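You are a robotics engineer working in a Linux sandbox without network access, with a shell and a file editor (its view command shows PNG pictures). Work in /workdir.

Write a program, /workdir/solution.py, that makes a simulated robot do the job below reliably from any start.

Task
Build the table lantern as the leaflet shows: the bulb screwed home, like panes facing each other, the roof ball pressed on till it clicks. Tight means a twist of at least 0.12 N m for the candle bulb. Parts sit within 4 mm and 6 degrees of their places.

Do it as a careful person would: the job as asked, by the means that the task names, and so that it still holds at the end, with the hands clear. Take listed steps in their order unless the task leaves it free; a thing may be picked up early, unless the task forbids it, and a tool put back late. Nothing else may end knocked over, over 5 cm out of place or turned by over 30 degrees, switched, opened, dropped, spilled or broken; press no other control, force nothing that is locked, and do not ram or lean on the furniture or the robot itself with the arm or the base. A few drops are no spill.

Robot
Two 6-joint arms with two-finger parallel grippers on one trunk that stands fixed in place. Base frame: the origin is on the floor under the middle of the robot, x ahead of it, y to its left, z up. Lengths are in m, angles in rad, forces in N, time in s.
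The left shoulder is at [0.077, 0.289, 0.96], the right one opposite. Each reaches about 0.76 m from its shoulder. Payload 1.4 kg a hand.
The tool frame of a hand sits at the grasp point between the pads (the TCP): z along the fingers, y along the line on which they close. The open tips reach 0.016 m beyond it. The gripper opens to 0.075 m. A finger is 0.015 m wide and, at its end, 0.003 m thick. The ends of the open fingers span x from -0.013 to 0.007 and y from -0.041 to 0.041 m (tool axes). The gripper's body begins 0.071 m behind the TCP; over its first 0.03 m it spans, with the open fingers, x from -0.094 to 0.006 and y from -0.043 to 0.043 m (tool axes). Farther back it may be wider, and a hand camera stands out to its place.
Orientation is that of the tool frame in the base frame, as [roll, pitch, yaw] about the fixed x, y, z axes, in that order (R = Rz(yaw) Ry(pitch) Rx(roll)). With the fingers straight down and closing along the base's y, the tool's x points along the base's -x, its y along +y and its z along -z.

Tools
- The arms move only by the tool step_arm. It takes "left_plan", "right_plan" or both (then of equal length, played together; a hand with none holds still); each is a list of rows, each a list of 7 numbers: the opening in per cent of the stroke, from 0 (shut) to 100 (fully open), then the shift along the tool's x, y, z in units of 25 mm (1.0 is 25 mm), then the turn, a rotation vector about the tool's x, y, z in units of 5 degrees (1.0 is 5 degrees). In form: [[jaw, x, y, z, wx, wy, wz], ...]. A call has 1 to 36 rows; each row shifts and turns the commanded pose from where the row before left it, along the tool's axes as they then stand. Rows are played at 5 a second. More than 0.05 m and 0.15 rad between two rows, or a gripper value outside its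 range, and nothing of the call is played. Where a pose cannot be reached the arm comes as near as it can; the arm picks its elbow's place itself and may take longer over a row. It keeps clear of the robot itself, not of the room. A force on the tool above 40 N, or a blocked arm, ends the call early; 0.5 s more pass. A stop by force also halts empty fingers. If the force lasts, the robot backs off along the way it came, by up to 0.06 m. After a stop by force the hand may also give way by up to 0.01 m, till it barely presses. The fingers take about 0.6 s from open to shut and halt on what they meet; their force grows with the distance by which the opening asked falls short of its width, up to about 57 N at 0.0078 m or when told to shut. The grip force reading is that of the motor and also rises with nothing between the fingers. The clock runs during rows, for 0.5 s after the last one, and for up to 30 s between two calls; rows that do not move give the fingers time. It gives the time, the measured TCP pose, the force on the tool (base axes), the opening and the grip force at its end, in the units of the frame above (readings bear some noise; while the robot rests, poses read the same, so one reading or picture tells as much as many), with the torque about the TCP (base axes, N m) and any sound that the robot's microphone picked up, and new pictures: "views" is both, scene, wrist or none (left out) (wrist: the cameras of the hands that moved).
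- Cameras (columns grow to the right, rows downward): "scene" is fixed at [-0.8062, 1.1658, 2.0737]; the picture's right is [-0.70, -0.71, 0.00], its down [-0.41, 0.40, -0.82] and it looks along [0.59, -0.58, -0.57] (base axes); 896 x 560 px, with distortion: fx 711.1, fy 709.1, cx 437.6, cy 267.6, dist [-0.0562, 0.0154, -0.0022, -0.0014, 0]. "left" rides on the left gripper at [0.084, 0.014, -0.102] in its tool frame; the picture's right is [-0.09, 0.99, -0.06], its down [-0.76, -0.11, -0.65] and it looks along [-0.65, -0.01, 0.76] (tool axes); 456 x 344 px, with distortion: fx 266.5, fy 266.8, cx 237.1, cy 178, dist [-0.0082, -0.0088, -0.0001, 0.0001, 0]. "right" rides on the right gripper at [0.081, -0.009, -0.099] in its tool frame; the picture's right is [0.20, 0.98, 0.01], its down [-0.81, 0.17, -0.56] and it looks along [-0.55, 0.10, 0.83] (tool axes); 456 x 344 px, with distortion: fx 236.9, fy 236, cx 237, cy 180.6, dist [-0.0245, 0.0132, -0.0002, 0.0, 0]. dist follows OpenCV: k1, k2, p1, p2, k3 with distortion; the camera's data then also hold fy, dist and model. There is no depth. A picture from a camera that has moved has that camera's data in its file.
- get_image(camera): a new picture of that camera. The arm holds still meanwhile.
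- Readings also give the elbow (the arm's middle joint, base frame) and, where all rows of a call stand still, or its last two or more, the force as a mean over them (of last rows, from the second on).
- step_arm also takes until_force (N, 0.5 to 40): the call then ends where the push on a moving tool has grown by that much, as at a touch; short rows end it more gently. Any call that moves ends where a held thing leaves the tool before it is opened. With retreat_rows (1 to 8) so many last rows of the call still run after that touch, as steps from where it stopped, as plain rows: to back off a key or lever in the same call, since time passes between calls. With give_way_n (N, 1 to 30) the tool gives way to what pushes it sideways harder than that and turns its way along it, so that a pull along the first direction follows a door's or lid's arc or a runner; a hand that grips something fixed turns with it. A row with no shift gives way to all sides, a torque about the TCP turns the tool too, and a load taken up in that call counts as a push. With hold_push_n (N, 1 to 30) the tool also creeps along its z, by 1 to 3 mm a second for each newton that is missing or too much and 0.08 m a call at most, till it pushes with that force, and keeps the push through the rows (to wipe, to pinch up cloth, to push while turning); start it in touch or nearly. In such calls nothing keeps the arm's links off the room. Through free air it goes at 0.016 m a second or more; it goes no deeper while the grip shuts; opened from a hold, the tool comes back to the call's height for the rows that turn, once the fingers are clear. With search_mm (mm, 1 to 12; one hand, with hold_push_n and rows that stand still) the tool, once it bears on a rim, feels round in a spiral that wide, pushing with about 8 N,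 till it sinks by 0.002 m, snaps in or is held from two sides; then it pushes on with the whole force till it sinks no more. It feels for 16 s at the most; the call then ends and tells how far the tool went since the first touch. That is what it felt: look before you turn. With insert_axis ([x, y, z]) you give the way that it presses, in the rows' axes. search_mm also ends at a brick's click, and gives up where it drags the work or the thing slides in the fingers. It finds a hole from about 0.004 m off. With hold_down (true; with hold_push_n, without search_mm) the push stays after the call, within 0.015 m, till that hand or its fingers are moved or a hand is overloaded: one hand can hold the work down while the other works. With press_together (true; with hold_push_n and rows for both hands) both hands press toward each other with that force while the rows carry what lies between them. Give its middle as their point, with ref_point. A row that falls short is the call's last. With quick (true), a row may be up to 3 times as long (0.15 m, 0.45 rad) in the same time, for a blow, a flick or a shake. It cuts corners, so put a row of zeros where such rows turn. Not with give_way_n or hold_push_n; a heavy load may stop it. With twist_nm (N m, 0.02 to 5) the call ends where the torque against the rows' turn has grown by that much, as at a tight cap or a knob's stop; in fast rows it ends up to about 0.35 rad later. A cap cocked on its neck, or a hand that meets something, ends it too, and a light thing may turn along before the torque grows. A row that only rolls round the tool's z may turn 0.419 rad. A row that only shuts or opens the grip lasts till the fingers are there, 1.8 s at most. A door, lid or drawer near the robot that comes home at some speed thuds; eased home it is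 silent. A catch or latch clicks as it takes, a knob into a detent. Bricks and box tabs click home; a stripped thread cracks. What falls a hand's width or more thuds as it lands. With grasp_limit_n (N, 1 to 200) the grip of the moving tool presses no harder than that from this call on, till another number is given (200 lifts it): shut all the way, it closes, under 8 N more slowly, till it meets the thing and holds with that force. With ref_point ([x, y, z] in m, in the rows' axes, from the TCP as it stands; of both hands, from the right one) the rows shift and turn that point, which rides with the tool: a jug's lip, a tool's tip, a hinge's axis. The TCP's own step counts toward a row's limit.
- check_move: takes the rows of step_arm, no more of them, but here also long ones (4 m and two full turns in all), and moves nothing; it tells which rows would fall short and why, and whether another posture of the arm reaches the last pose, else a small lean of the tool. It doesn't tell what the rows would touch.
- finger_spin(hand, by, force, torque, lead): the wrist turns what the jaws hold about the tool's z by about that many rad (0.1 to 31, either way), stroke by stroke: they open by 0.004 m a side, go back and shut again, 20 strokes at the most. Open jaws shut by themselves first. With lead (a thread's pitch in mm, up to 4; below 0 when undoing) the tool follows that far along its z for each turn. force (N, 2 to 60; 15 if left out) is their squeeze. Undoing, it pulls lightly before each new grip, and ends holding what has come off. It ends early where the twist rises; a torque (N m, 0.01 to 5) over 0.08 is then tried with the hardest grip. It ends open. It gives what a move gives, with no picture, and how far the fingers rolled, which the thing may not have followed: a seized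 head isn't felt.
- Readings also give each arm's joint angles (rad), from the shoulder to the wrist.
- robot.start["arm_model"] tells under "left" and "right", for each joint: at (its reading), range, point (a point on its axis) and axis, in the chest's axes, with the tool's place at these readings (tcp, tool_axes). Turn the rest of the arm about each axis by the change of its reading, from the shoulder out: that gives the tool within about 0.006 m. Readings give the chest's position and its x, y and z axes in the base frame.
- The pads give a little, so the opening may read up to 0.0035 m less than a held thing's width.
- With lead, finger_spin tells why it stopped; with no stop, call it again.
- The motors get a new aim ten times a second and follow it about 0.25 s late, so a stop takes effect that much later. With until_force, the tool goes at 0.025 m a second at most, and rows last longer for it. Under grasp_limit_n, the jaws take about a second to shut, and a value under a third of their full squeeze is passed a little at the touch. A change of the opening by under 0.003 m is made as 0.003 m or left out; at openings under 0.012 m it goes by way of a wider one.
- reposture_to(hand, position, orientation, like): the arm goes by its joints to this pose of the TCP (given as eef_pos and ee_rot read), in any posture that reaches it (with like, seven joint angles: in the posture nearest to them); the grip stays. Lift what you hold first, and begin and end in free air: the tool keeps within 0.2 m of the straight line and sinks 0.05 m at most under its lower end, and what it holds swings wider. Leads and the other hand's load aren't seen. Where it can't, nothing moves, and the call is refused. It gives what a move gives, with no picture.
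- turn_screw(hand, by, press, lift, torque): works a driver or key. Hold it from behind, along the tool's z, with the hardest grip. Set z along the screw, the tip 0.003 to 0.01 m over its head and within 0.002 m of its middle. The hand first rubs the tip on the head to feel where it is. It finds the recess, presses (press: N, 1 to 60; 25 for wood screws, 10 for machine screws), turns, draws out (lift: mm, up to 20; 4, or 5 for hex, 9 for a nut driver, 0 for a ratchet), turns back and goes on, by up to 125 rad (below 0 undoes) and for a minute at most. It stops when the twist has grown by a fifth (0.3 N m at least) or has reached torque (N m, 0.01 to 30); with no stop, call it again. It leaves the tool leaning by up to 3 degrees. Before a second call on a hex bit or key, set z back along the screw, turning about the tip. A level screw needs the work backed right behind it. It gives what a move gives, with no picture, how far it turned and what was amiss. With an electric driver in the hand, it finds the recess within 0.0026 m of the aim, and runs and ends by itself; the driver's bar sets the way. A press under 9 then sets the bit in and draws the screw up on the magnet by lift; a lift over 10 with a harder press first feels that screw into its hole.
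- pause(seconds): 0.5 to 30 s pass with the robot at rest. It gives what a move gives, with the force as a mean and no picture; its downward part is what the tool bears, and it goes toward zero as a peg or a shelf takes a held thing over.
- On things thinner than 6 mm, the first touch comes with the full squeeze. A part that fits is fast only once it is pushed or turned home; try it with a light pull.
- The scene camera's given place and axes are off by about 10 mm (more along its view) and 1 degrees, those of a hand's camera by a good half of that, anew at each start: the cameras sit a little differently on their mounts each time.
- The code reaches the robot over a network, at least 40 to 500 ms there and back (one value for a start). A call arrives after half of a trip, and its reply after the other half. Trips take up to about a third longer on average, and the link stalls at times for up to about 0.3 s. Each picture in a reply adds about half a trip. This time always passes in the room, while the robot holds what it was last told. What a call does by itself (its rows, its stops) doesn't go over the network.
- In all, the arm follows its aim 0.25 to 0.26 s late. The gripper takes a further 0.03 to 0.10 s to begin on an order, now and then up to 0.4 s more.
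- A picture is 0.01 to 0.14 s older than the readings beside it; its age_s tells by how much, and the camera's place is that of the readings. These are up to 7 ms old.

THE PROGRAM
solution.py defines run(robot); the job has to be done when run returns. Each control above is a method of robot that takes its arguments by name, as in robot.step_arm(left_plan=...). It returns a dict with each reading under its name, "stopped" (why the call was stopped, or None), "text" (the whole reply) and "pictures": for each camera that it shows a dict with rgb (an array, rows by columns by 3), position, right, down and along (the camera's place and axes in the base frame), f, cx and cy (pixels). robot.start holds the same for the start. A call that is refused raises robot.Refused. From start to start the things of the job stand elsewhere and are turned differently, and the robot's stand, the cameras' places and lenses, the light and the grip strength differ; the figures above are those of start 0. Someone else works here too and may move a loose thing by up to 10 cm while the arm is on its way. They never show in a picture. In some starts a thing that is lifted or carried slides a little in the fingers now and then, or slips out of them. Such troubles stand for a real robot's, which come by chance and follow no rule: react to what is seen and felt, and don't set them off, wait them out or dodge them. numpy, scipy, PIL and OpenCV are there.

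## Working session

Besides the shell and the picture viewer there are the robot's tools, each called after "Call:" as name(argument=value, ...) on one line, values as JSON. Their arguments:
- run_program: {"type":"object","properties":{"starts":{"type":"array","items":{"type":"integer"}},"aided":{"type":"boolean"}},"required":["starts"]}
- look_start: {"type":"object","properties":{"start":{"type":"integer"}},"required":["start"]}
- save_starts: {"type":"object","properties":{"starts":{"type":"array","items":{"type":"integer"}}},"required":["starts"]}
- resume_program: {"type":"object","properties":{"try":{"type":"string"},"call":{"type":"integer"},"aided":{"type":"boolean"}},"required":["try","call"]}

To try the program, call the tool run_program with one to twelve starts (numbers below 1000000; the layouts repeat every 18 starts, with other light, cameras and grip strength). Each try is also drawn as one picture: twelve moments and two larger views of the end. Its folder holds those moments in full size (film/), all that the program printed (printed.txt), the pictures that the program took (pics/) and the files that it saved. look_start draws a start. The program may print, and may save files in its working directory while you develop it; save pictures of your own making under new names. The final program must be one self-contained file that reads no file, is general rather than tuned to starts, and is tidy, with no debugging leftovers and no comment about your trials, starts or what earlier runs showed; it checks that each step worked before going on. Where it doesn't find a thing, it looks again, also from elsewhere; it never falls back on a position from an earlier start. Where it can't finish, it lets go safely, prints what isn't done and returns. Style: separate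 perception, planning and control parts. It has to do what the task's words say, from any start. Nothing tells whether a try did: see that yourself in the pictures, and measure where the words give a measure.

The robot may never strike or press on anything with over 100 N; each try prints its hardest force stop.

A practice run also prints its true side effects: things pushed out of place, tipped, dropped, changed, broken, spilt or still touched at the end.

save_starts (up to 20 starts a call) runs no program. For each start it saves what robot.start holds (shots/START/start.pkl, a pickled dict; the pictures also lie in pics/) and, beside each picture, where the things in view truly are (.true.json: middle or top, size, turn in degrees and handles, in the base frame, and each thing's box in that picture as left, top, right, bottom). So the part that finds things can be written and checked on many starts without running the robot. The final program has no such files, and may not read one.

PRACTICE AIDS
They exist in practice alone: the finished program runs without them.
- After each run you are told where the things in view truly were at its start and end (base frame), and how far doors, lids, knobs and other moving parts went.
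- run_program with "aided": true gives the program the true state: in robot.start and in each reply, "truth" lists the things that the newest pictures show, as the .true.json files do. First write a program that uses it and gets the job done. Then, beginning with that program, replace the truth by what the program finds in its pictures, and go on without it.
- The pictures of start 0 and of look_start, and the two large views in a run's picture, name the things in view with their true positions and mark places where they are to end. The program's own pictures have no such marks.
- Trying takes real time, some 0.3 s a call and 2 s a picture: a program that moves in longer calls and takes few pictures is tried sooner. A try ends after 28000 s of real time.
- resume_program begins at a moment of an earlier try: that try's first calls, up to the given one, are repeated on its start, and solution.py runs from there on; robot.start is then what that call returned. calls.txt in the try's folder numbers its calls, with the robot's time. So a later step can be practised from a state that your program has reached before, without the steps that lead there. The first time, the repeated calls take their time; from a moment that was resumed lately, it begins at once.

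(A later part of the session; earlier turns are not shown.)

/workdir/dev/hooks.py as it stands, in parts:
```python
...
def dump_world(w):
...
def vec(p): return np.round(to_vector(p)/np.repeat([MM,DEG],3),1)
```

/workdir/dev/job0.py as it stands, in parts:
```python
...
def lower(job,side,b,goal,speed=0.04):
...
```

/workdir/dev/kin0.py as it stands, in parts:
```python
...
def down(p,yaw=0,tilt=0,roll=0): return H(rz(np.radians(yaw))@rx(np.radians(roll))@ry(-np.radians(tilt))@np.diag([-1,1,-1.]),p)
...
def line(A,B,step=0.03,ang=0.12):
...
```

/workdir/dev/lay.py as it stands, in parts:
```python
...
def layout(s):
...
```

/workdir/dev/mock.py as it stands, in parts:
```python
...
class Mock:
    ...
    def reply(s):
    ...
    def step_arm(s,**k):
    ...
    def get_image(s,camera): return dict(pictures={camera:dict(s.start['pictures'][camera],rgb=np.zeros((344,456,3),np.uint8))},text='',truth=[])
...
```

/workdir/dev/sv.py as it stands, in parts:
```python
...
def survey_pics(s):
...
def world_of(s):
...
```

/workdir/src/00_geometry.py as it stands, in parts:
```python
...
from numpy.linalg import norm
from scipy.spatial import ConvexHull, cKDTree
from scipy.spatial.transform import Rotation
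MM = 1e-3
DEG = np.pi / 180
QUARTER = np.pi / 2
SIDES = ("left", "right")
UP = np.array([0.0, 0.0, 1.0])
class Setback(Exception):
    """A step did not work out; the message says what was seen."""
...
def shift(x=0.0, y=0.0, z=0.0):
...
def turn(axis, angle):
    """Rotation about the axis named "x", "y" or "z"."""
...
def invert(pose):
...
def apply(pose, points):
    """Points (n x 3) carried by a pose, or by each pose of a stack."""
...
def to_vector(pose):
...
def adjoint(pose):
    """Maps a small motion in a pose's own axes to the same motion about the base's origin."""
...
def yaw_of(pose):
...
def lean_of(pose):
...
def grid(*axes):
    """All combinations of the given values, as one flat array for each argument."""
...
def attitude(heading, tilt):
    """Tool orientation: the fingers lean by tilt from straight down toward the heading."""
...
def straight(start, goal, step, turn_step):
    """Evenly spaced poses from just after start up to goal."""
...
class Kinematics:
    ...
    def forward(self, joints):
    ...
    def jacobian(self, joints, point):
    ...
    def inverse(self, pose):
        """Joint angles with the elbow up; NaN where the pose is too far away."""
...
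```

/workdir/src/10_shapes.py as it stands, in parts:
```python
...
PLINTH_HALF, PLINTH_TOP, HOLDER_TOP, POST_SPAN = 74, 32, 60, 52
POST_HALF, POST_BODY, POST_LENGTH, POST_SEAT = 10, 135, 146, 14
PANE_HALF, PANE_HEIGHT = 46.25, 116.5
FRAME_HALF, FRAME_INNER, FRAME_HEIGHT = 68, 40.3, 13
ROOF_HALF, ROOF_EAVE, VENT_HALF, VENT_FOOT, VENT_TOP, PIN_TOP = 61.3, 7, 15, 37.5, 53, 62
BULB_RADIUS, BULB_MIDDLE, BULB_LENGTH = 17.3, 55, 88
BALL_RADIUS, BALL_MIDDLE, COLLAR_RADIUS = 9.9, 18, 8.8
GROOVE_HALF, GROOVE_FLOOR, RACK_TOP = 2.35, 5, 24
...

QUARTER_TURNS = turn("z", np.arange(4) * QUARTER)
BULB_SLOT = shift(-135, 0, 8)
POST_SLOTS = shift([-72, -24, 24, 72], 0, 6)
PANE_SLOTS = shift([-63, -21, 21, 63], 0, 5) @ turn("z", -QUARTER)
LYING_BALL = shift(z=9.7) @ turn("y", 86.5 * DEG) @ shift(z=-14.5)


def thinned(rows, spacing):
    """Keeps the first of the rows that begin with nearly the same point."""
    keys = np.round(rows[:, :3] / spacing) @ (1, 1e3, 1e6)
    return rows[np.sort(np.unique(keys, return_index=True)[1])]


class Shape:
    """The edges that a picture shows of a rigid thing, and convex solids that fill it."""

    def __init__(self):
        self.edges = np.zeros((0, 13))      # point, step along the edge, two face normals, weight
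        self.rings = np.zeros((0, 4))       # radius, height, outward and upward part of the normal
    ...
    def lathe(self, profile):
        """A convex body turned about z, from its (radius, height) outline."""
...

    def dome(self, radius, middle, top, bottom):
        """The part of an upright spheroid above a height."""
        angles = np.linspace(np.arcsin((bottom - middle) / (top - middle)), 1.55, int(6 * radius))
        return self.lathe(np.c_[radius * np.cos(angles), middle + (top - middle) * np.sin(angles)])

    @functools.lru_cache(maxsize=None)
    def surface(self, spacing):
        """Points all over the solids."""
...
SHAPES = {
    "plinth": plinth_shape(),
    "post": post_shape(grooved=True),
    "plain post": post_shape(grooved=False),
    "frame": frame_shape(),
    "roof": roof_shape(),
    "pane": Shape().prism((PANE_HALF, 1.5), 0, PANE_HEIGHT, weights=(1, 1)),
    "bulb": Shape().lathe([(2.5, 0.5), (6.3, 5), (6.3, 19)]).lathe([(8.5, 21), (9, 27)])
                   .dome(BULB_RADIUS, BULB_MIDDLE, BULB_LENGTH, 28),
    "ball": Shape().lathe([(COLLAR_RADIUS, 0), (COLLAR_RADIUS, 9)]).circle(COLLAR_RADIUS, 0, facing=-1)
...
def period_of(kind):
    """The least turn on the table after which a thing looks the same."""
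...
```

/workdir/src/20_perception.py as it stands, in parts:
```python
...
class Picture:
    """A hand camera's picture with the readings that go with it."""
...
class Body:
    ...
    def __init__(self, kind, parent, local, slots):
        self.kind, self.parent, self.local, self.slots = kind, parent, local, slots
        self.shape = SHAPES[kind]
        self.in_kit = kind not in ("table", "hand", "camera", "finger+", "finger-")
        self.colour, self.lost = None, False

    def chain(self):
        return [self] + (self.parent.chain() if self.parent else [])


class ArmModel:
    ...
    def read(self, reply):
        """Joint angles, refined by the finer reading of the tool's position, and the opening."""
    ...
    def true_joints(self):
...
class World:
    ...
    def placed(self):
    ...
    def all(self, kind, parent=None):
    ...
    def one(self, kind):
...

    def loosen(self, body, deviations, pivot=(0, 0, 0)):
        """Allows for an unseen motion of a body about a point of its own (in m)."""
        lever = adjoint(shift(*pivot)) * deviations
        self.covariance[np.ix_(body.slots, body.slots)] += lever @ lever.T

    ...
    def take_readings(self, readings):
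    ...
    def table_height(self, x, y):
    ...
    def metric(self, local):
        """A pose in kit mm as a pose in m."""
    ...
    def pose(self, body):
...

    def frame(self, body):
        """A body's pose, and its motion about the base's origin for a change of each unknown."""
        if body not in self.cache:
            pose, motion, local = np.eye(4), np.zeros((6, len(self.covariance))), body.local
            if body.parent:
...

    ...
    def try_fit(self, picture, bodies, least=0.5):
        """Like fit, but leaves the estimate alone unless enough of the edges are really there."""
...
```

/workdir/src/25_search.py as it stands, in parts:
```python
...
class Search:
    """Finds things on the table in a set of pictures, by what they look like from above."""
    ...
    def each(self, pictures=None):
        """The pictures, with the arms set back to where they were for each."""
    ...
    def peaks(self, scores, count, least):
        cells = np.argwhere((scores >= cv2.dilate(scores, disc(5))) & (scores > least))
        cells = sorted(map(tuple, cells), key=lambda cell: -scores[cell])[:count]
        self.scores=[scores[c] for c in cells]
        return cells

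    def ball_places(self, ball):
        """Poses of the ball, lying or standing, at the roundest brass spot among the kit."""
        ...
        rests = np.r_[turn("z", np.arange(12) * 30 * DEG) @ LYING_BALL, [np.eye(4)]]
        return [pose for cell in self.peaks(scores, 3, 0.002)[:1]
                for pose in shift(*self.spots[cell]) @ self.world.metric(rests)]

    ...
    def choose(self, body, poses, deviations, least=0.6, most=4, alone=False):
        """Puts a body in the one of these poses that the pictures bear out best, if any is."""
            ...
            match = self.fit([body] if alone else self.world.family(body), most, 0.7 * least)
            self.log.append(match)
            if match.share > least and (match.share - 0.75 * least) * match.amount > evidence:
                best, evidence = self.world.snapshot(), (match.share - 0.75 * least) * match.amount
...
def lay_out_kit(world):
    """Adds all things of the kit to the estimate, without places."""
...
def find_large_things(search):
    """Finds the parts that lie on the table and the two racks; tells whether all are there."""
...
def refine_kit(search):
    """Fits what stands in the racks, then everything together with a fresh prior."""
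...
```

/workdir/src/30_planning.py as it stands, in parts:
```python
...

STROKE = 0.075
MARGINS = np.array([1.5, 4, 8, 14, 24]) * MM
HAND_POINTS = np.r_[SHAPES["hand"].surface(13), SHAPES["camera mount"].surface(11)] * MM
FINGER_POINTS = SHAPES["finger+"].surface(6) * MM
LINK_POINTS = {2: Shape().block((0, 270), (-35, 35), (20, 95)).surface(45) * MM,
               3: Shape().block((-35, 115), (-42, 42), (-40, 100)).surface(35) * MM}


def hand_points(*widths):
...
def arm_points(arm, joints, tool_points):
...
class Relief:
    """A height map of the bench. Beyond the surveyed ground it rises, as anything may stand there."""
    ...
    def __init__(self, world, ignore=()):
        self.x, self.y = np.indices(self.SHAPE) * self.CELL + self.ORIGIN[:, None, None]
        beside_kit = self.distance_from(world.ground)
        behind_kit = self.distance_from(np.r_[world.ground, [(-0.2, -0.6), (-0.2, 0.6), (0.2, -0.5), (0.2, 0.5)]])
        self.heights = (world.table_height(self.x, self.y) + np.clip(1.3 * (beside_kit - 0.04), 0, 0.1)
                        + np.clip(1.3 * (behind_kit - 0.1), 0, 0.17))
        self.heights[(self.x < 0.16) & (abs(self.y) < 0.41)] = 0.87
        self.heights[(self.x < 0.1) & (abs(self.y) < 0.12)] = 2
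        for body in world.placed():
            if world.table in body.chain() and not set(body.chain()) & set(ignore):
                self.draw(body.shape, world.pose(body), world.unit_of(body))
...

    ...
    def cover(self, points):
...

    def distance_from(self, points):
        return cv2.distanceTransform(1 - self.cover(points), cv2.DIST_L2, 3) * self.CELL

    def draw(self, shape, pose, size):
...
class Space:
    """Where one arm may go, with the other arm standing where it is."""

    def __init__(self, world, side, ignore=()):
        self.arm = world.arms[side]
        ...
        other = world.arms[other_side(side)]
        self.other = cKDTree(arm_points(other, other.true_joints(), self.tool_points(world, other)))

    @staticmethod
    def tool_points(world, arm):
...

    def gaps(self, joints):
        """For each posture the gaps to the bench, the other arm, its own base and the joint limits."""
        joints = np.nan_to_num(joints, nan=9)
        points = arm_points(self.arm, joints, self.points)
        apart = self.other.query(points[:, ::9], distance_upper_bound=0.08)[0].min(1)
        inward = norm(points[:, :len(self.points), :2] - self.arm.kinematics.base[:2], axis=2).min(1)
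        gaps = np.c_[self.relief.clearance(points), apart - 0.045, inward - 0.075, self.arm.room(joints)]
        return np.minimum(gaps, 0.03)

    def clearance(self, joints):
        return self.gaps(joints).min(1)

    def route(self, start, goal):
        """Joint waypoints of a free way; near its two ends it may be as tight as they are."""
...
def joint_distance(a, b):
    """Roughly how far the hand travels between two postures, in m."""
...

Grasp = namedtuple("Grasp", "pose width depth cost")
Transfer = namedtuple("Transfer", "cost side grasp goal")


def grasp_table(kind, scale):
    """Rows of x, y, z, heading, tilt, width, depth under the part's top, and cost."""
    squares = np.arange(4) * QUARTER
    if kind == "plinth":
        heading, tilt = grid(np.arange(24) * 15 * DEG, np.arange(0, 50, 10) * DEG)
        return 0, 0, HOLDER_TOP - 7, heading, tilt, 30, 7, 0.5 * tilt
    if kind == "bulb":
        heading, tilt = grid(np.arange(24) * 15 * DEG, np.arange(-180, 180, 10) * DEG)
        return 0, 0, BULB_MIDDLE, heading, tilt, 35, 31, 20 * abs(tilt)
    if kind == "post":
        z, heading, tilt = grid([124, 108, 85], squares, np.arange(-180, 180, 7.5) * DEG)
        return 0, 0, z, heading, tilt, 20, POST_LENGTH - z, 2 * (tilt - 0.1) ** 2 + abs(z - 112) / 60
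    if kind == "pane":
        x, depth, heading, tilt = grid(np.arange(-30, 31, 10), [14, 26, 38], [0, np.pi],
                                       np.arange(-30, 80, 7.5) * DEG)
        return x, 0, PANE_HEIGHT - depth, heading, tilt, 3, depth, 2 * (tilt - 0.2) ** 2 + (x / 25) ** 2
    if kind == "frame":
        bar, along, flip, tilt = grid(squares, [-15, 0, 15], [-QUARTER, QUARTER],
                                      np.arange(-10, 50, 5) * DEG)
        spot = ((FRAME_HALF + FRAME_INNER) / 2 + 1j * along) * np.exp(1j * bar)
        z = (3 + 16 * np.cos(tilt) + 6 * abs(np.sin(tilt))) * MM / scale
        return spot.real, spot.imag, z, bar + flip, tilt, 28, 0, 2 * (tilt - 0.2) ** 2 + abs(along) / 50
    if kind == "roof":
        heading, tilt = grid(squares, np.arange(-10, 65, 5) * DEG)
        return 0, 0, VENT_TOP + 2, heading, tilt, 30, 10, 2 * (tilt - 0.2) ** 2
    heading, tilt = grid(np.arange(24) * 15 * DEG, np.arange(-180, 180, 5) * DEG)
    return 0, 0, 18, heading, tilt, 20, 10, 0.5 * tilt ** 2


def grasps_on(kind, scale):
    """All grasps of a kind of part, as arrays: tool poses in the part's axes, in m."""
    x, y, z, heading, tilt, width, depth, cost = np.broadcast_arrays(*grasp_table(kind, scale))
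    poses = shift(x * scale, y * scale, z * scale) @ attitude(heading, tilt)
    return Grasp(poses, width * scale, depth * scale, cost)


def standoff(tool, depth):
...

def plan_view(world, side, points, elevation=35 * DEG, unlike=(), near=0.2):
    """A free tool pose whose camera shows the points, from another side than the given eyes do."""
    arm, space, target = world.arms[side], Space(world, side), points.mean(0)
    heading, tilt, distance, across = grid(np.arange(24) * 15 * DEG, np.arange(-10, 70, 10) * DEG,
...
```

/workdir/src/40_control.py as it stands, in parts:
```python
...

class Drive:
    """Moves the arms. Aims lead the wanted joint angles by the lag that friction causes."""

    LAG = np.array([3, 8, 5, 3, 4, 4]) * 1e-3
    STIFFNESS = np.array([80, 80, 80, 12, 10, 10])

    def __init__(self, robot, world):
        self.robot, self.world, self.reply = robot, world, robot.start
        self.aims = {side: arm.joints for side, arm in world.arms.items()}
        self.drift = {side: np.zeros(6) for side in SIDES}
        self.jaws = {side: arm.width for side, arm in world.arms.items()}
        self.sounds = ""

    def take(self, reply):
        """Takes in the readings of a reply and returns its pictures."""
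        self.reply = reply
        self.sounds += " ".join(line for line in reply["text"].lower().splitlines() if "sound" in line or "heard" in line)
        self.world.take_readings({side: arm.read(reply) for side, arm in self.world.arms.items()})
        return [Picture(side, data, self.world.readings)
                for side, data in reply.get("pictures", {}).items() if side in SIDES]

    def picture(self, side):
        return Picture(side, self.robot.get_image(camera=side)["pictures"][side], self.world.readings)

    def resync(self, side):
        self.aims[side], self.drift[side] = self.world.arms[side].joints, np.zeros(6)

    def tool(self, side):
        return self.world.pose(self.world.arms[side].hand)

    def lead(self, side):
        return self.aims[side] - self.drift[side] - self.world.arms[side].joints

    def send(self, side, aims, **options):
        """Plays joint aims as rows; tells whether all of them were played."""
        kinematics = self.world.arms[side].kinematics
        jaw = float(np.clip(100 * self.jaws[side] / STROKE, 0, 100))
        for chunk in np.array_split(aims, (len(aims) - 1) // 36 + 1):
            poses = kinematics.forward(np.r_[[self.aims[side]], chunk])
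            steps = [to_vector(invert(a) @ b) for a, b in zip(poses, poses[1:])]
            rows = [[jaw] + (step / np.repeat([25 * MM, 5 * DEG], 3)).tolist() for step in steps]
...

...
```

```bash
cd /workdir && python - <<'E'
import re
p='src/10_shapes.py';s=open(p).read()
s=s.replace("BULB_RADIUS, BULB_MIDDLE, BULB_LENGTH = 17.3, 55, 88\n","BULB_RADIUS, BULB_WAIST, BULB_SEAT, BULB_TIGHT = 17, 50, 48, 43\n")
s=s.replace('''    def dome(self, radius, middle, top, bottom):
        """The part of an upright spheroid above a height."""
        angles = np.linspace(np.arcsin((bottom - middle) / (top - middle)), 1.55, int(6 * radius))
        return self.lathe(np.c_[radius * np.cos(angles), middle + (top - middle) * np.sin(angles)])
''','''    def dome(self, radius, middle, top, bottom, taper=0.0):
        """The part of an upright egg above a height."""
        angles = np.linspace(np.arcsin((bottom - middle) / (top - middle)), 1.55, int(6 * radius))
        return self.lathe(np.c_[radius * np.cos(angles) * (1 - taper * np.sin(angles)),
                                middle + (top - middle) * np.sin(angles)])
''')
s=s.replace(".dome(BULB_RADIUS, BULB_MIDDLE, BULB_LENGTH, 28),",".dome(16.73, 55.8, 88.5, 27, taper=0.2),").replace("(6.3, 5), (6.3, 19)","(6.2, 5), (6.2, 19)")
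s=s.replace('''QUARTER_TURNS = turn("z", np.arange(4) * QUARTER)
''','''QUARTER_TURNS = turn("z", np.arange(4) * QUARTER)
ALL_ROUND = turn("z", np.arange(24) * 15 * DEG)
''')
s=s.replace('''@ shift(z=-14.5)
''','''@ shift(z=-14.5)
SLOT_DEPTH = 19

# For each kind of part: what it is set on, its possible poses there, and how deep it goes in.
ASSEMBLY = {
    "bulb": ("plinth", ALL_ROUND @ shift(z=BULB_SEAT), HOLDER_TOP - BULB_SEAT),
    "post": ("plinth", QUARTER_TURNS @ shift(POST_SPAN, POST_SPAN, POST_SEAT), PLINTH_TOP - POST_SEAT),
    "pane": ("plinth", np.concatenate([QUARTER_TURNS @ shift(0, POST_SPAN, PLINTH_TOP) @ flip
                                       for flip in QUARTER_TURNS[::2]]), 117),
    "frame": ("plinth", QUARTER_TURNS @ shift(z=POST_SEAT + POST_BODY), POST_LENGTH - POST_BODY),
    "roof": ("plinth", QUARTER_TURNS @ shift(z=155), ROOF_EAVE),
    "ball": ("roof", ALL_ROUND @ shift(z=VENT_TOP), PIN_TOP - VENT_TOP),
}
''')
open(p,'w').write(s)
p='src/25_search.py';s=open(p).read()
s=s.replace('''        cells = sorted(map(tuple, cells), key=lambda cell: -scores[cell])[:count]
        self.scores=[scores[c] for c in cells]
        return cells
''','''        return sorted(map(tuple, cells), key=lambda cell: -scores[cell])[:count]
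''').replace("self.peaks(scores, 3, 0.002)[:1]","self.peaks(scores, 1, 0.02)").replace("            self.log.append(match)\n","").replace("    log=[]\n","")
open(p,'w').write(s)
p='src/20_perception.py';s=open(p).read()
s=s.replace('''    def frame(self, body):
''','''    def pose_on(self, parent, local):
        return self.pose(parent) @ (self.metric(local) if parent.in_kit else local)

    def holder(self, body):
        """The side whose hand holds a body, if any."""
        return next((side for side, arm in self.arms.items() if body.parent is arm.hand), None)

    def frame(self, body):
''')
open(p,'w').write(s)
E
grep -n "BULB_" src/*.py
```

```text
src/10_shapes.py:13:BULB_RADIUS, BULB_WAIST, BULB_SEAT, BULB_TIGHT = 17, 50, 48, 43
src/10_shapes.py:20:BULB_SLOT = shift(-135, 0, 8)
src/10_shapes.py:28:    "bulb": ("plinth", ALL_ROUND @ shift(z=BULB_SEAT), HOLDER_TOP - BULB_SEAT),
src/25_search.py:220:    world.add("bulb", world.one("post rack"), BULB_SLOT, IN_SLOT["bulb"])
src/30_planning.py:173:        return 0, 0, BULB_MIDDLE, heading, tilt, 35, 31, 20 * abs(tilt)
```

```bash
cd /workdir && python - <<'E'
p='src/30_planning.py';s=open(p).read()
a=s.index('Grasp = namedtuple');b=s.index('def plan_view')
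new='''Grasp = namedtuple("Grasp", "pose width depth cost")
Seat = namedtuple("Seat", "parent local depth cost")
Transfer = namedtuple("Transfer", "cost side grasp seat")


def grasp_table(kind, scale):
    """Tool poses in the part's axes (kit mm), with the width, the depth of the grasp and a cost."""
    squares, all_round = np.arange(4) * QUARTER, np.arange(24) * 15 * DEG
    if kind == "plinth":
        heading, tilt = grid(all_round, np.arange(0, 50, 10) * DEG)
        return shift(z=HOLDER_TOP - 7) @ attitude(heading, tilt), 30, 10, 0.5 * tilt
    if kind == "bulb":
        heading, tilt = grid(all_round, np.arange(-20, 80, 10) * DEG)
        return shift(z=BULB_WAIST) @ attitude(heading, tilt), 2 * BULB_RADIUS, 39, abs(tilt)
    if kind == "post":
        z, heading, tilt = grid([124, 108], squares, np.arange(-60, 80, 7.5) * DEG)
        cost = 2 * (tilt - 0.1) ** 2 + abs(z - 112) / 60 + 0.7 * (abs(tilt) > STEEP)
        return shift(z=z) @ attitude(heading, tilt), 2 * POST_HALF, POST_LENGTH - z, cost
    if kind == "pane":
        x, depth, heading, tilt = grid([-20, -10, 0, 10, 20], [14, 26, 38], [0, np.pi],
                                       np.arange(-45, 65, 7.5) * DEG)
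        cost = 1.5 * (tilt - 0.2) ** 2 + (x / 25) ** 2 + abs(depth - 26) / 60
        return shift(x, 0, PANE_HEIGHT - depth) @ attitude(heading, tilt), 3, depth / np.cos(tilt), cost
    if kind == "frame":
        bar, along, flip, tilt = grid(squares, [-15, 0, 15], [-QUARTER, QUARTER], np.arange(-30, 50, 5) * DEG)
        z = (3 + 16 * np.cos(tilt) + 7 * abs(np.sin(tilt))) * MM / scale
        spot = turn("z", bar) @ shift((FRAME_HALF + FRAME_INNER) / 2, along, z)
        return spot @ attitude(flip, tilt), 28, 5, 2 * (tilt - 0.2) ** 2 + abs(along) / 50
    if kind == "roof":
        heading, tilt = grid(squares, np.arange(-30, 65, 5) * DEG)
        return shift(z=VENT_TOP + 2) @ attitude(heading, tilt), 2 * VENT_HALF, 14, 2 * (tilt - 0.2) ** 2
    endwise, ahead, heading, tilt = grid([0, 1], [6, 13], [0, np.pi], np.arange(-180, 180, 5) * DEG)
    middle = shift(z=BALL_MIDDLE - 4 * endwise) @ turn("x", endwise * QUARTER)
    poses = middle @ attitude(heading, tilt) @ shift(1.5, 0, -ahead * MM / scale)
    return poses, 2 * BALL_RADIUS + 8 * endwise, 8, endwise + ahead / 15


@functools.lru_cache(maxsize=None)
def grasps_on(kind, scale):
    """All grasps that leave a part clear of the gripper's body, as arrays and in m."""
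    poses, *columns = grasp_table(kind, scale)
    poses[:, :3, 3] *= scale
    x, y, z = apply(invert(poses), SHAPES[kind].surface(12) * scale).T
    free = ~((z < -0.06) & (abs(x) < 0.115) & (abs(y) < 0.047)).any(0)
    width, depth, cost = (np.broadcast_to(column, free.shape)[free] for column in columns)
    return Grasp(poses[free], width * scale, depth * scale, cost)


def pose_to_grasp(world, body):
    """A part's pose; one that only leans in its slot is taken as upright."""
    pose = world.pose(body)
    return shift(*pose[:3, 3]) @ turn("z", yaw_of(pose)) if lean_of(pose) < 4.5 * DEG else pose


def eased(arm, tools, pivots, most):
    """Tool poses, leaned outward about the pivots as far as the wrist's range asks, up to most."""
    x, y, z = pivots[..., :3, 3].T
    hinge = shift(x, y, z) @ turn("z", np.arctan2(y - arm.kinematics.base[1], x - arm.kinematics.base[0]))
    notch = hinge @ turn("y", -most / 4) @ invert(hinge)
    for _ in range(4 if most else 0):
        tight = arm.room(arm.kinematics.inverse(tools)) < 0.08
        tools = np.where(tight[..., None, None], notch @ tools, tools)
    return tools


def standoff(arm, tools, depth):
    """Where the open hand is just clear of the part that it grasps at these tool poses."""
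    back = tools @ shift(z=-depth - 0.024)
    return eased(arm, back, back, 10 * DEG)


def access_cost(space, places, rises, grasps, wanted=True, play=0.0, least_room=0.05):
    """For each pose of a part and each grasp: how awkward or tight it is; infinite if impossible."""
    arm, points = space.arm, hand_points(grasps.width.max() + JAW_GAP)
    cost = np.full((len(places), len(grasps.pose)), np.inf)
    pairs = np.argwhere(np.broadcast_to(wanted, cost.shape))
    pairs = pairs[arm.room(arm.kinematics.inverse(places[pairs[:, 0]] @ grasps.pose[pairs[:, 1]])) > least_room]
    for first in range(0, len(pairs), 400):
        place, grasp = pairs[first:first + 400].T
        tools = places[place] @ grasps.pose[grasp]
        lift = shift(z=rises[place])
        joints = arm.kinematics.inverse(np.array([tools, standoff(arm, tools, grasps.depth[grasp]),
                                                  eased(arm, lift @ tools, lift @ places[place], play)]))
        room = np.where(np.ptp(joints, axis=0).max(-1) < 1.3, arm.room(joints).min(0), -1)
        able = room > least_room
        clearance = space.clearance(joints[0, able], points)
        cost[place[able], grasp[able]] = np.where(
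            clearance > 0, 0.1 / np.clip(room[able], 0.05, 0.4) + 3 * MM / np.maximum(clearance, MM), np.inf)
    return cost


def ways_to_take(world, space, body, grasps):
    """Each grasp in the part's present axes, and the cost of taking the part up with it."""
    spins = ALL_ROUND if body.kind == "ball" else ALL_ROUND[:1]
    places = pose_to_grasp(world, body) @ spins
    rises = np.full(len(places), body.depth * world.scale + LIFT)
    cost = access_cost(space, places, rises, grasps, play=SLOT_PLAY)
    return grasps._replace(pose=spins[cost.argmin(0)] @ grasps.pose, cost=grasps.cost + cost.min(0))


def plan_transfers(world, body, goals, rests=(), whim=0.0):
    """For each goal and rest, the best way to move a part there, with the cost of going on to a goal."""
    seats, holder = list(goals) + list(rests), world.holder(body)
    places = np.array([world.pose_on(seat.parent, seat.local) for seat in seats])
    rises = np.array([seat.depth for seat in seats]) * world.scale + HOVER
    grasps = grasps_on(body.kind, round(world.scale, 6))
    spaces = {side: Space(world, side, [body], alone=True) for side in SIDES}
    to_go = np.array([seat.cost for seat in seats], float)
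    if rests:
        access = np.hstack([access_cost(space, places, rises, grasps, least_room=0.07) + grasps.cost / 2
                            for space in spaces.values()])
        charges, to_go[len(goals):] = to_go[len(goals):] + REGRASP_COST, np.inf
        for _ in range(2):
            to_go[len(goals):] = charges + (access[len(goals):] + (access + to_go[:, None]).min(0)).min(1)
    options = []
    for side in [holder] if holder else SIDES:
        if holder:
            ways = Grasp(invert(body.local)[None], *np.array([[world.arms[side].width - 6 * MM], [0], [0]]))
        else:
            ways = ways_to_take(world, spaces[side], body, grasps)
        cost = ways.cost + to_go[:, None] + whim * np.sin(ways.pose[:, :3, 0] @ (3, 5, 7) * whim) ** 2
        cost += access_cost(spaces[side], places, rises, ways, np.isfinite(cost), least_room=0.015 if holder else 0.05)
        options.append([Transfer(row.min(), side, Grasp(*(column[row.argmin()] for column in ways)), seat)
                        for row, seat in zip(cost, seats)])
    return [cheapest(choices) for choices in zip(*options)]


def cheapest(options):
    return min(options, key=lambda option: option.cost)


def plan_transfer(world, body, goals, whim=0.0):
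    """The next move that brings a part to one of the goals, by way of a rest if need be."""
    plan = cheapest(plan_transfers(world, body, goals, whim=whim))
    if plan.cost > 2 * REGRASP_COST:
        plan = cheapest(plan_transfers(world, body, goals, rests_for(world, body), whim))
    if np.isinf(plan.cost):
        raise Setback("neither arm can bring the %s to its place" % body.kind)
    return plan


def plan_press(world, body):
    """The arm and the grasp for pressing a seated part straight down."""
    options = []
    for side in SIDES:
        space = Space(world, side, [body], alone=True)
        ways = ways_to_take(world, space, body, grasps_on(body.kind, round(world.scale, 6)))
        cost = ways.cost + 10 * (np.pi - lean_of(ways.pose)) ** 2
        options.append(Transfer(cost.min(), side, Grasp(*(column[cost.argmin()] for column in ways)), None))
    if np.isinf(cheapest(options).cost):
        raise Setback("neither arm can press the %s" % body.kind)
    return cheapest(options)


def plan_strokes(world, bulb):
    """The arm for screwing the bulb in, and the headings at which each stroke begins and ends."""
    best, middle = (np.inf, None, None), world.pose_on(bulb, shift(z=BULB_WAIST))[:3, 3]
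    for side, arm in world.arms.items():
        out = middle - arm.kinematics.base
        headings = np.arctan2(out[1], out[0]) + np.arange(110, -111, -10) * DEG
        joints = arm.kinematics.inverse(shift(*middle) @ attitude(headings, 0))
        clearance = Space(world, side, [bulb], alone=True).clearance(joints, hand_points(0.05))
        for first, last in itertools.combinations(range(len(headings)), 2):
            span, gap = headings[first] - headings[last], clearance[first:last + 1].min()
            cost = 2 / span + 3 * MM / max(gap, 1e-9) + norm(out[:2]) + 0.01 * abs(first + last - len(headings))
            if span < 2.5 and gap > 0 and cost < best[0]:
                best = cost, side, headings[[first, last]]
    if not best[1]:
        raise Setback("neither arm can turn the bulb")
    return best[1:]


def free_seats(world, body, parent, poses, depth):
    """Those of the poses on a parent in which no other part of the kind sits."""
    taken = [other.local for other in world.all(body.kind, parent) if other is not body]
    return [Seat(parent, pose, depth, 0.0) for pose in poses
            if all(norm((pose - other)[:2, 3]) > 15 for other in taken)]


def final_seats(world, body):
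    """Where a part may go in the lantern; a pane only ever faces one of its own colour."""
    parent, poses, depth = ASSEMBLY[body.kind]
    parent = world.one(parent)
    for other in world.all("pane", parent) if body.kind == "pane" else ():
        if other is not body:
            opposite = norm((poses + other.local)[:, :2, 3], axis=1) < 15
            poses = poses[opposite == (other.colour == body.colour)]
    return free_seats(world, body, parent, poses, depth)


def next_part(world, bodies):
    """Shares the free seats out among like parts; gives the easiest part and its seat."""
    seats = final_seats(world, bodies[0])
    costs = np.array([[plan.cost for plan in plan_transfers(world, body, seats)] for body in bodies])
    rows, columns = linear_sum_assignment(np.minimum(costs, 3 * REGRASP_COST))
    best = np.argmin(costs[rows, columns])
    if np.isfinite(costs[rows[best], columns[best]]):
        return bodies[rows[best]], seats[columns[best]]
    return min(bodies, key=lambda body: arm_distances(world, world.pose(body)).min()), None


def arm_distances(world, poses):
    return np.array([norm(poses[..., :2, 3] - arm.kinematics.base[:2], axis=-1) for arm in world.arms.values()])


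def table_poses(world, body, relief, spacing):
    """Poses in which a thing lies on the known table and clear of all else, with the gap it keeps."""
    low, high = world.ground.min(0), world.ground.max(0)
    x, y, yaw = grid(np.arange(low[0], high[0], spacing), np.arange(low[1], high[1], spacing),
                     np.arange(0, 0.99, 1 / 12) * period_of(body.kind))
    poses = shift(x, y) @ turn("z", yaw) @ world.metric(LYING_BALL if body.kind == "ball" else np.eye(4))
    footprint = thinned(body.shape.surface(12) * (1, 1, 0), 12) * world.scale
    gaps, overhangs = relief.footing(apply(poses, footprint))
    fits = (gaps > 0.012) & (overhangs < (0.012 if body.kind != "ball" else -0.04))
    return poses[fits], gaps[fits]


def table_seats(world, body, poses, costs):
    """Seats on the table, in each of the ways round that look alike."""
    alike = turn("z", np.arange(0, 6.28, period_of(body.kind)))
    return [Seat(world.table, pose @ spin, 0, cost) for pose, cost in zip(poses, costs) for spin in alike]


def spare_places(world, body, site=None):
    """A choice of roomy places on the table for a thing, clear of the site where one is given."""
    relief = Relief(world, [body])
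    if site is not None:
        relief.draw(SHAPES["plinth"], world.pose_on(world.table, site), 1.15 * world.scale)
    poses, gaps = table_poses(world, body, relief, 0.02)
    costs = 0.02 / np.minimum(gaps, 0.1) + 3 * abs(arm_distances(world, poses).min(0) - 0.38)
    rows = np.c_[poses[:, :2, 3] / 0.12, yaw_of(poses) / (30 * DEG), np.arange(len(poses))]
    chosen = thinned(rows[np.argsort(costs)], 1)[:72 if body.kind == "ball" else 6, 3].astype(int)
    return table_seats(world, body, poses[chosen], costs[chosen])


def rests_for(world, body):
    """Where a part can be put down to be taken anew."""
    if body.kind == "post":
        holes = {"plinth": ASSEMBLY["post"][1], "post rack": POST_SLOTS}
        return [seat for kind, poses in holes.items() for spin in QUARTER_TURNS
                for seat in free_seats(world, body, world.one(kind), poses @ spin, PLINTH_TOP - POST_SEAT)]
    if body.kind == "pane":
        return [seat for flip in QUARTER_TURNS[::2]
                for seat in free_seats(world, body, world.one("pane rack"), PANE_SLOTS @ flip, SLOT_DEPTH)]
    if body.kind == "bulb":
        return free_seats(world, body, world.one("post rack"), BULB_SLOT @ ALL_ROUND, RACK_TOP - BULB_SLOT[2, 3])
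    return spare_places(world, body)


def plan_site(world, fixed=()):
    """Where to build, so that both arms reach the lantern's top, and the things that lie there."""
    plinth = world.one("plinth")
    movable = {world.one(kind): cost for kind, cost in (("frame", 0.7), ("ball", 1.5), ("roof", 2.5))
               if world.one(kind) not in fixed and world.one(kind).parent is world.table}
    poses, gaps = table_poses(world, plinth, Relief(world, [plinth, *movable]), 0.012)
    if not len(poses):
        raise Setback("there is no room for the plinth")
    reaches = arm_distances(world, poses)
    glazier = arm_distances(world, world.pose(world.one("pane rack"))).argmin()
    x, y, _ = (poses[:, :3, 3] - world.arms[SIDES[glazier]].kinematics.base).T
    costs = (((reaches.min(0) - 0.37) / 0.06) ** 2 + (np.maximum(reaches.max(0) - 0.4, 0) / 0.12) ** 2
             + 2 * np.cos(2 * (yaw_of(poses) - np.arctan2(y, x))) ** 2 + 0.02 / gaps)
    in_the_way = {}
    for body, cost in movable.items():
        footprint = thinned(apply(world.pose(body), body.shape.surface(12) * world.scale) * (1, 1, 0), 0.012)
        nearest = abs(apply(invert(poses), footprint)[..., :2]).max(2).min(1) - PLINTH_HALF * world.scale
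        in_the_way[body] = nearest < (0.06 if body.kind == "ball" else 0.012)
        costs += np.where(in_the_way[body], cost, 0.005 / np.maximum(nearest, 0.012))
    best = costs.argmin()
    return poses[best], [body for body in movable if in_the_way[body][best]]


'''
s=s[:a]+new+s[b:]
s=s.replace('''STROKE = 0.075
''','''STROKE = 0.075
JAW_GAP = 0.018         # how much wider than a part the jaws open
LIFT = 0.012            # how far a part is lifted clear of its seat
HOVER = 0.018           # how far above its seat's mouth a part is lined up
SLOT_PLAY = 4 * DEG     # how far a part may lean while it is drawn out
STEEP = 25 * DEG        # the greatest tilt at which the hand presses a part home
REGRASP_COST = 3.0
''')
s=s.replace('''        beside_kit = self.distance_from(world.ground)
        behind_kit = self.distance_from(np.r_[world.ground, [(-0.2, -0.6), (-0.2, 0.6), (0.2, -0.5), (0.2, 0.5)]])
        self.heights = (world.table_height(self.x, self.y) + np.clip(1.3 * (beside_kit - 0.04), 0, 0.1)
                        + np.clip(1.3 * (behind_kit - 0.1), 0, 0.17))
''','''        self.table = world.table_height(self.x, self.y)
        self.heights = self.table + 0.17
        if len(world.ground):
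            self.ground = self.cover(world.ground)
            near = self.cover(np.r_[world.ground, [(-0.2, -0.6), (-0.2, 0.6), (0.2, -0.5), (0.2, 0.5)]])
            self.heights = (self.table + np.clip(1.3 * (self.distance_from(self.ground) - 0.04), 0, 0.1)
                            + np.clip(1.3 * (self.distance_from(near) - 0.1), 0, 0.17))
''')
s=s.replace('''        for body in world.placed():
            if world.table in body.chain() and not''','''        for body in world.bodies:
            if world.table in body.chain() and not''')
s=s.replace('''    def distance_from(self, points):
        return cv2.distanceTransform(1 - self.cover(points), cv2.DIST_L2, 3) * self.CELL
''','''    def distance_from(self, area):
        return cv2.distanceTransform(np.uint8(area == 0), cv2.DIST_L2, 3) * self.CELL

    def footing(self, points):
        """For each set of points, the gap to the nearest thing and the overhang over the known ground."""
        cells = self.cells(points) @ (self.SHAPE[1], 1)
        gaps = self.distance_from(self.heights > self.table + 3 * MM)
        overhangs = self.distance_from(self.ground) - self.distance_from(1 - self.ground)
        return gaps.ravel()[cells].min(-1), overhangs.ravel()[cells].max(-1)
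''')
s=s.replace('''    """Where one arm may go, with the other arm standing where it is."""

    def __init__(self, world, side, ignore=()):''','''    """Where one arm may go, with the other arm standing where it is or sinking from there."""

    def __init__(self, world, side, ignore=(), alone=False, sinking=0.0):''')
s=s.replace('''        self.other = cKDTree(arm_points(other, other.true_joints(), self.tool_points(world, other)))
''','''        points = arm_points(other, other.true_joints(), self.tool_points(world, other))
        swept = points - np.arange(0, sinking + 0.02, 0.03)[:, None, None] * UP
        self.other = None if alone else cKDTree(swept.reshape(-1, 3))
''')
s=s.replace('''    def gaps(self, joints):''','''    def gaps(self, joints, tool_points=None):''').replace('''        points = arm_points(self.arm, joints, self.points)
        apart = self.other.query(points[:, ::9], distance_upper_bound=0.08)[0].min(1)
        inward = norm(points[:, :len(self.points), :2] - self.arm.kinematics.base[:2], axis=2).min(1)
''','''        tool_points = self.points if tool_points is None else tool_points
        points = arm_points(self.arm, joints, tool_points)
        inward = norm(points[:, :len(tool_points):5, :2] - self.arm.kinematics.base[:2], axis=2).min(1)
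        apart = self.other.query(points[:, ::9], distance_upper_bound=0.08)[0].min(1) if self.other else inward
''').replace('''    def clearance(self, joints):
        return self.gaps(joints).min(1)''','''    def clearance(self, joints, tool_points=None):
        return self.gaps(joints, tool_points).min(1)''')
s=s.replace("unlike=(), near=0.2):","unlike=(), near=0.2, sinking=0.0):").replace("arm, space, target = world.arms[side], Space(world, side), points.mean(0)","arm, space, target = world.arms[side], Space(world, side, sinking=sinking), points.mean(0)")
open(p,'w').write(s)
p='src/00_geometry.py';s=open(p).read()
s=s.replace("from scipy.spatial import","from scipy.optimize import linear_sum_assignment\nfrom scipy.spatial import")
open(p,'w').write(s)
p='src/20_perception.py';s=open(p).read()
s=s.replace('''        self.colour, self.lost = None, False
''','''        self.colour, self.lost = None, False
        self.depth = SLOT_DEPTH if parent and "rack" in parent.kind else 0      # how deep it sits
        self.grooves = np.array([0, 0, 0.3, 0.3])       # a post's evidence for a groove on each face
        self.seated = self.fast = False
''')
s=s.replace('''    def loosen(self, body, deviations, pivot=(0, 0, 0)):
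        """Allows for an unseen motion of a body about a point of its own (in m)."""
        lever = adjoint(shift(*pivot)) * deviations
''','''    def loosen(self, body, deviations):
        """Allows for an unseen motion of a body: in its parent's axes, and about the TCP if it is held."""
        axes = invert(body.local)
        axes[:3, 3] *= bool(self.holder(body))
        lever = adjoint(axes) * deviations
''')
open(p,'w').write(s)
E
cat > dev/t15.py <<'E'
from sv import *
for s in map(int,sys.argv[1:]):
    w=world_of(s);t0=time.time()
    for b in w.bodies: b.depth=19 if b.parent and 'rack' in b.parent.kind else 0
    site,way=plan_site(w)
    print(s,site[:2,3].round(3),round(yaw_of(site)/DEG),arm_distances(w,site),[(b.kind,len(spare_places(w,b,site))) for b in way],'%.1fs'%(time.time()-t0))
E
cd dev && python t15.py $(seq 0 17)
```

```text
0 [0.32 0.04] 7 [0.37 0.42] [('frame', 0)] 0.4s
1 [ 0.32 -0.05] 0 [0.44 0.36] [('frame', 0)] 0.3s
2 [ 0.36 -0.06] 82 [0.47 0.39] [('frame', 0)] 0.3s
3 [ 0.34 -0.03] 0 [0.43 0.39] [('frame', 0)] 0.3s
4 [0.31 0.01] 7 [0.38 0.4 ] [('frame', 0)] 0.3s
5 [ 0.33 -0.07] 82 [0.45 0.36] [('frame', 0)] 0.3s
6 [0.32 0.03] 7 [0.37 0.41] [] 0.4s
7 [ 0.33 -0.02] 0 [0.42 0.39] [('frame', 0)] 0.3s
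8 [ 0.41 -0.26] 52 [0.66 0.36] [] 0.5s
9 [0.41 0.09] 7 [0.41 0.53] [('frame', 0)] 0.4s
10 [0.39 0.06] 0 [0.41 0.49] [('frame', 0)] 0.4s
11 [ 0.4 -0.1] 75 [0.53 0.4 ] [('frame', 0)] 0.3s
12 [ 0.39 -0.06] 75 [0.49 0.41] [('frame', 0)] 0.4s
13 [ 0.33 -0.05] 82 [0.44 0.37] [('frame', 0)] 0.4s
14 [ 0.33 -0.03] 0 [0.43 0.39] [('frame', 0)] 0.3s
15 [ 0.3  -0.01] 0 [0.4  0.38] [('frame', 0)] 0.3s
16 [ 0.31 -0.06] 82 [0.44 0.35] [('frame', 0)] 0.3s
17 [0.44 0.13] 23 [0.41 0.58] [('frame', 0)] 0.3s
```

```bash
cd /workdir/dev && python - <<'E'
from sv import *
from lay import layout
for s in (6,8):
    w=world_of(s)
    for b in w.bodies:
        if b.parent is w.table: print(s,b.kind,b.lost,vec(b.local))
    print({k:v[0]['centre'] for k,v in layout(s).items() if k in('top frame','lantern plinth','copper roof')})
for s in range(18):
    w=world_of(s);L=layout(s)
    print(s,[np.round((w.pose(w.one(k))[:2,3]-L[n][0]['centre'][:2])*1e3) for k,n in (('frame','top frame'),('plinth','lantern plinth'),('roof','copper roof'))])
E
```

```text
6 frame False [-0.   1.3  0.   0.   0.  -0. ]
6 plinth False [541.1  89.4  -0.    0.   -0.   12.2]
6 roof False [ 309.9 -157.8    0.     0.    -0.     3.9]
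6 post rack False [397.5 207.2   0.   -0.   -0.    8. ]
6 pane rack False [ 509.3 -154.5    0.     0.    -0.     8. ]
6 ball False [609.2 -32.4   9.   64.   68.5 -68.3]
{'lantern plinth': [0.549, 0.097, 0.763], 'top frame': [0.348, 0.087, 0.738], 'copper roof': [0.319, -0.153, 0.764]}
8 frame False [ 1.  -1.1 -0.   0.   0.   0.1]
8 plinth False [ 502.5 -237.2   -0.     0.     0.    37.1]
8 roof False [ 346.7 -453.1    0.     0.     0.    16. ]
8 post rack False [ 385.9 -113.8    0.     0.    -0.    14.3]
8 pane rack False [ 537.4 -461.1   -0.     0.     0.    14.2]
8 ball False [ 618.5 -180.5    8.9  -64.6   68.1   68.9]
{'lantern plinth': [0.507, -0.243, 0.77], 'top frame': [0.326, -0.275, 0.746], 'copper roof': [0.347, -0.457, 0.771]}
0 [array([-0.,  7.]), array([-3., 11.]), array([4., 7.])]
1 [array([-5.,  9.]), array([-7., 12.]), array([-2.,  9.])]
2 [array([-8., -3.]), array([-9., -3.]), array([-8., -3.])]
3 [array([ 6., -2.]), array([ 7., -2.]), array([ 5., -1.])]
4 [array([-3.,  1.]), array([-4.,  3.]), array([-2.,  1.])]
5 [array([3., 8.]), array([ 4., 14.]), array([9., 6.])]
6 [array([-348.,  -86.]), array([-8., -8.]), array([-9., -5.])]
7 [array([-10.,  -6.]), array([-10., -10.]), array([-14.,  -7.])]
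8 [array([-325.,  274.]), array([-4.,  6.]), array([-0.,  4.])]
9 [array([ 5., -4.]), array([ 4., -5.]), array([ 4., -2.])]
10 [array([-18.,   2.]), array([-18.,   2.]), array([-20.,   1.])]
11 [array([2., 8.]), array([ 2., 12.]), array([7., 8.])]
12 [array([ 3., -8.]), array([ -2., -11.]), array([ 2., -4.])]
13 [array([ 6., -3.]), array([ 7., -4.]), array([ 4., -4.])]
14 [array([-1., -4.]), array([ 0., -8.]), array([-5., -6.])]
15 [array([2., 4.]), array([1., 8.]), array([6., 4.])]
16 [array([-0., -8.]), array([ -2., -14.]), array([-6., -8.])]
17 [array([-8., -6.]), array([-10.,  -7.]), array([-9., -4.])]
```

```bash
cd /workdir/dev && cat > t10.py <<'E'
from sv import *
LOG=[]
_fit=Search.fit
def fit(self,bodies,*a):
    m=_fit(self,bodies,*a);LOG.append('%s %.2f/%d'%(bodies[0].kind[:2],*m));return m
Search.fit=fit
def L(): 
    s=' '.join(LOG);LOG.clear();return s
for s in map(int,sys.argv[1:]):
    st,w,P,T=survey_pics(s);t0=time.time();P=[P[i] for i in (2,3,9,10,8,15,13,6,4,11,5,12,7,14,0,1)]
    S=Search(w,P)
    for p in S.each(): w.try_fit(p,w.arms[p.side].fingers)
    lay_out_kit(w);ok=find_large_things(S);l=L();refine_kit(S);b=LOG[-1];L()
    ball=w.one('ball');tb=[t for t in T if t['name']=='roof ball'][0];S.choose(ball,S.ball_places(ball),np.array([0.2*MM,2*MM,2*MM,12*DEG,0,0]),0.3,6);L()
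    print(s,ok,'%.0fs'%(time.time()-t0),l,b,[round(yaw_of(b.local)/QUARTER)%4 for b in w.all('post')],vec(w.one('frame').local))
    pickle.dump(dump_world(w),open(f'/workdir/dev/worlds/w{s}.pkl','wb'))
E
python t10.py 6 8
```

```text
6 True 26s fr 0.41/129 pl 0.91/113 pl 0.92/1761 fr 0.94/683 fr 0.32/648 fr 0.53/726 fr 0.53/675 ro 0.92/494 po 0.88/1293 po 0.70/1264 po 0.28/1138 po 0.22/934 pa 0.85/976 pa 0.59/1052 bu 0.89/123 [3, 0, 2, 3] [340.8  81.5   0.   -0.   -0.   16.8]
8 True 25s fr 0.74/109 pl 0.54/109 fr 0.37/169 pl 0.83/149 pl 0.86/1785 fr 0.78/556 fr 0.35/246 fr 0.42/596 fr 0.31/452 ro 0.84/229 ro 0.22/488 po 0.75/1264 po 0.61/1303 po 0.61/1223 po 0.54/1290 pa 0.70/616 pa 0.43/575 bu 0.82/126 [3, 0, 2, 3] [ 323.8 -271.    -0.    -0.    -0.    18. ]
```

```bash
cd /workdir/dev && (python t10.py 0 1 2 3 4 5 7 9 > o1.txt 2>&1 &) ; (python t10.py 10 11 12 13 14 15 16 17 > o2.txt 2>&1 &); sleep 3; cd /workdir && python - <<'E'
p='src/40_control.py';s=open(p).read()
a=s.index('class Drive')
s=s[:a]+'''class Drive:
    """Moves the arms. Aims lead the wanted joint angles by the lag that friction and loads cause."""

    LAG = np.array([3, 8, 5, 3, 4, 4]) * 1e-3
    STIFFNESS = np.array([80, 80, 80, 12, 10, 10])
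    PARKED = np.array([-0.35, 0, 1.6, 1.25, 1.57, 0])

    def __init__(self, robot, world):
        self.robot, self.world, self.reply = robot, world, robot.start
        self.aims = {side: arm.joints for side, arm in world.arms.items()}
        self.jaws = {side: arm.width for side, arm in world.arms.items()}
        self.drift = {side: np.zeros(6) for side in SIDES}
        self.loads = {side: 0.0 for side in SIDES}
        self.clicks = 0

    def take(self, reply):
        self.reply = reply
        self.clicks += "click" in reply["text"].lower()
        self.world.take_readings({side: arm.read(reply) for side, arm in self.world.arms.items()})

    def picture(self, side):
        return Picture(side, self.robot.get_image(camera=side)["pictures"][side], self.world.readings)

    def tool(self, side):
        return self.world.pose(self.world.arms[side].hand)

    def posture(self, side, pose):
        arm = self.world.arms[side]
        return arm.kinematics.inverse(pose @ invert(arm.hand.local))

    def bias(self, side, joints, push=0.0):
        """How far the aim has to lie beyond a posture to bear the load and to push down."""
        kinematics = self.world.arms[side].kinematics
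        levers = kinematics.jacobian(joints, kinematics.forward(joints)[:3, 3])[2]
        return self.drift[side] + levers * (self.loads[side] - push) / self.STIFFNESS

    def lead(self, side):
        joints = self.world.arms[side].joints
        return self.aims[side] - self.bias(side, joints) - joints

    def send(self, side, aims, **options):
        """Plays joint aims as rows; tells whether all of them were played."""
        arm = self.world.arms[side]
        jaw = float(np.clip(100 * self.jaws[side] / STROKE, 0, 100))
        if not np.isfinite(aims).all():
            raise Setback("the %s arm is at the end of its reach" % side)
        for chunk in np.array_split(aims, (len(aims) - 1) // 36 + 1):
            poses = arm.kinematics.forward(np.r_[[self.aims[side]], chunk])
            steps = [to_vector(invert(a) @ b) for a, b in zip(poses, poses[1:])]
            rows = [[jaw] + (step / np.repeat([25 * MM, 5 * DEG], 3)).tolist() for step in steps]
            self.take(self.robot.step_arm(**{side + "_plan": rows}, **options))
            self.aims[side] = chunk[-1]
            if self.reply["stopped"] or "is now the measured" in self.reply["text"]:
                self.aims[side], self.drift[side] = arm.joints, np.zeros(6)
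                return False
        return True

    def follow(self, side, way, **options):
        """Moves through true joint angles, one row each."""
        arm = self.world.arms[side]
        last, lead, aims = arm.joints, self.lead(side), []
        for reading in map(arm.reading_for, way):
            move = reading - last
            wanted = np.sign(move) * self.LAG
            rate = np.where((wanted - lead) * move > 0, self.LAG / 0.8e-3, 0.5)
            lead = lead + np.clip(wanted - lead, -rate * abs(move), rate * abs(move))
            aims.append(reading + lead + self.bias(side, reading))
            last = reading
        aims[:0] = np.linspace(self.aims[side], aims[0], 5 if len(aims) < 3 else 3)[1:-1]
        return self.send(side, np.array(aims + aims[-1:]), **options)

    def glide(self, side, goal, speed=0.06, **options):
        """Moves the tool in a straight line."""
        way = self.posture(side, straight(self.tool(side), goal, speed / 5, 0.08))
        if self.world.arms[side].room(way[-1]) < -0.01 or not np.isfinite(way).all():
            raise Setback("the %s arm is at the end of its reach" % side)
        return self.follow(side, way, **options)

    def settle(self, side, goal, tolerance):
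        """Glides to a pose, again and again till the tool is near enough."""
        for _ in range(4):
            if norm((self.tool(side) - goal)[:3, 3]) > tolerance:
                self.glide(side, goal)

    def travel(self, side, goal):
        """Moves the tool to a pose by a free way."""
        arm = self.world.arms[side]
        waypoints = np.array(Space(self.world, side).route(arm.true_joints(), self.posture(side, goal)))
        way = []
        for start, end in zip(waypoints, waypoints[1:]):
            count = int(max(joint_distance(start, end) / 0.018, abs(end - start).max() / 0.06)) + 3
            while True:
                shares = (1 - np.cos(np.linspace(0, np.pi, count))) / 4 + np.linspace(0, 0.5, count)
                leg = start + np.outer(shares, end - start)
                poses = arm.kinematics.forward(leg)
                steps = np.array([to_vector(step) for step in invert(poses[:-1]) @ poses[1:]])
                if (norm(steps.reshape(-1, 2, 3), axis=2) < (0.033, 0.11)).all():
                    break
                count += 2
            way += list(leg[1:])
        if not self.follow(side, way):
            raise Setback("the %s arm was stopped on its way: %s" % (side, self.reply["stopped"]))
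        self.drift[side] = self.drift[side] + self.lead(side) - np.clip(self.lead(side), -1.8 * self.LAG, 1.8 * self.LAG)

    def park(self, side):
        arm = self.world.arms[side]
        if joint_distance(arm.true_joints(), self.PARKED) > 0.04:
            self.travel(side, arm.kinematics.forward(self.PARKED))

    def push(self, side, force):
        """Pushes straight down from where the tool is; with no force, the arm relaxes there."""
        joints = self.world.arms[side].joints
        for share in (1, 0) if force else (0,):
            aim = joints + self.bias(side, joints, share * force)
            ramp = np.linspace(self.aims[side], aim, int(joint_distance(self.aims[side], aim) / 0.008) + 4)
            if not self.send(side, np.r_[ramp[1:], [aim] * (1 + 2 * share)]):
                break

    def bear(self, side, load):
        """Takes up a weight, or gives it up."""
        self.loads[side] = load
        self.push(side, 0)

    def set_jaws(self, side, width, force=200):
        self.jaws[side] = width
        self.send(side, np.array([self.aims[side]] * 3), grasp_limit_n=force)
        return self.world.arms[side].width
'''
open(p,'w').write(s)
E
grep -h -i -E "reach|short" runs/00*/printed.txt runs/0*/log.txt 2>/dev/null | sed -E 's/[0-9.]+/N/g' | sort | uniq -c | sort -rn | head -8 | cut -c1-400
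```

```text
      5 [N] out of the left arm's reach
      2 cal UNREACHABLE
      1 right hand would fall short: row N (row N: joint N at its end (N is at the shoulder); short by N m and N rad; no clear posture reaches the last pose from here)
      1 left hand out of reach, approached as far as the arm can: row N (row N: joint N at its end (N is at the shoulder); short by N m and N rad)
      1 dict_keys(['stopped', 'text', 't', 'left_eef_pos', 'left_ee_rot', 'left_ft_force', 'left_wrist_torque', 'left_gripper_width', 'left_grip_force', 'left_joint angles', 'left_elbow', 'left hand out of reach, approached as far as the arm can', 'right_eef_pos', 'right_ee_rot', 'right_ft_force', 'right_wrist_torque', 'right_gripper_width', 'right_grip_force', 'right_joint angles', 'right_elbow',
      1 [N] every row is in reach
      1 <run_path>NSetback: the left arm is at the end of its reach
      1 <run_path>NSetback: out of the right arm's reach
```

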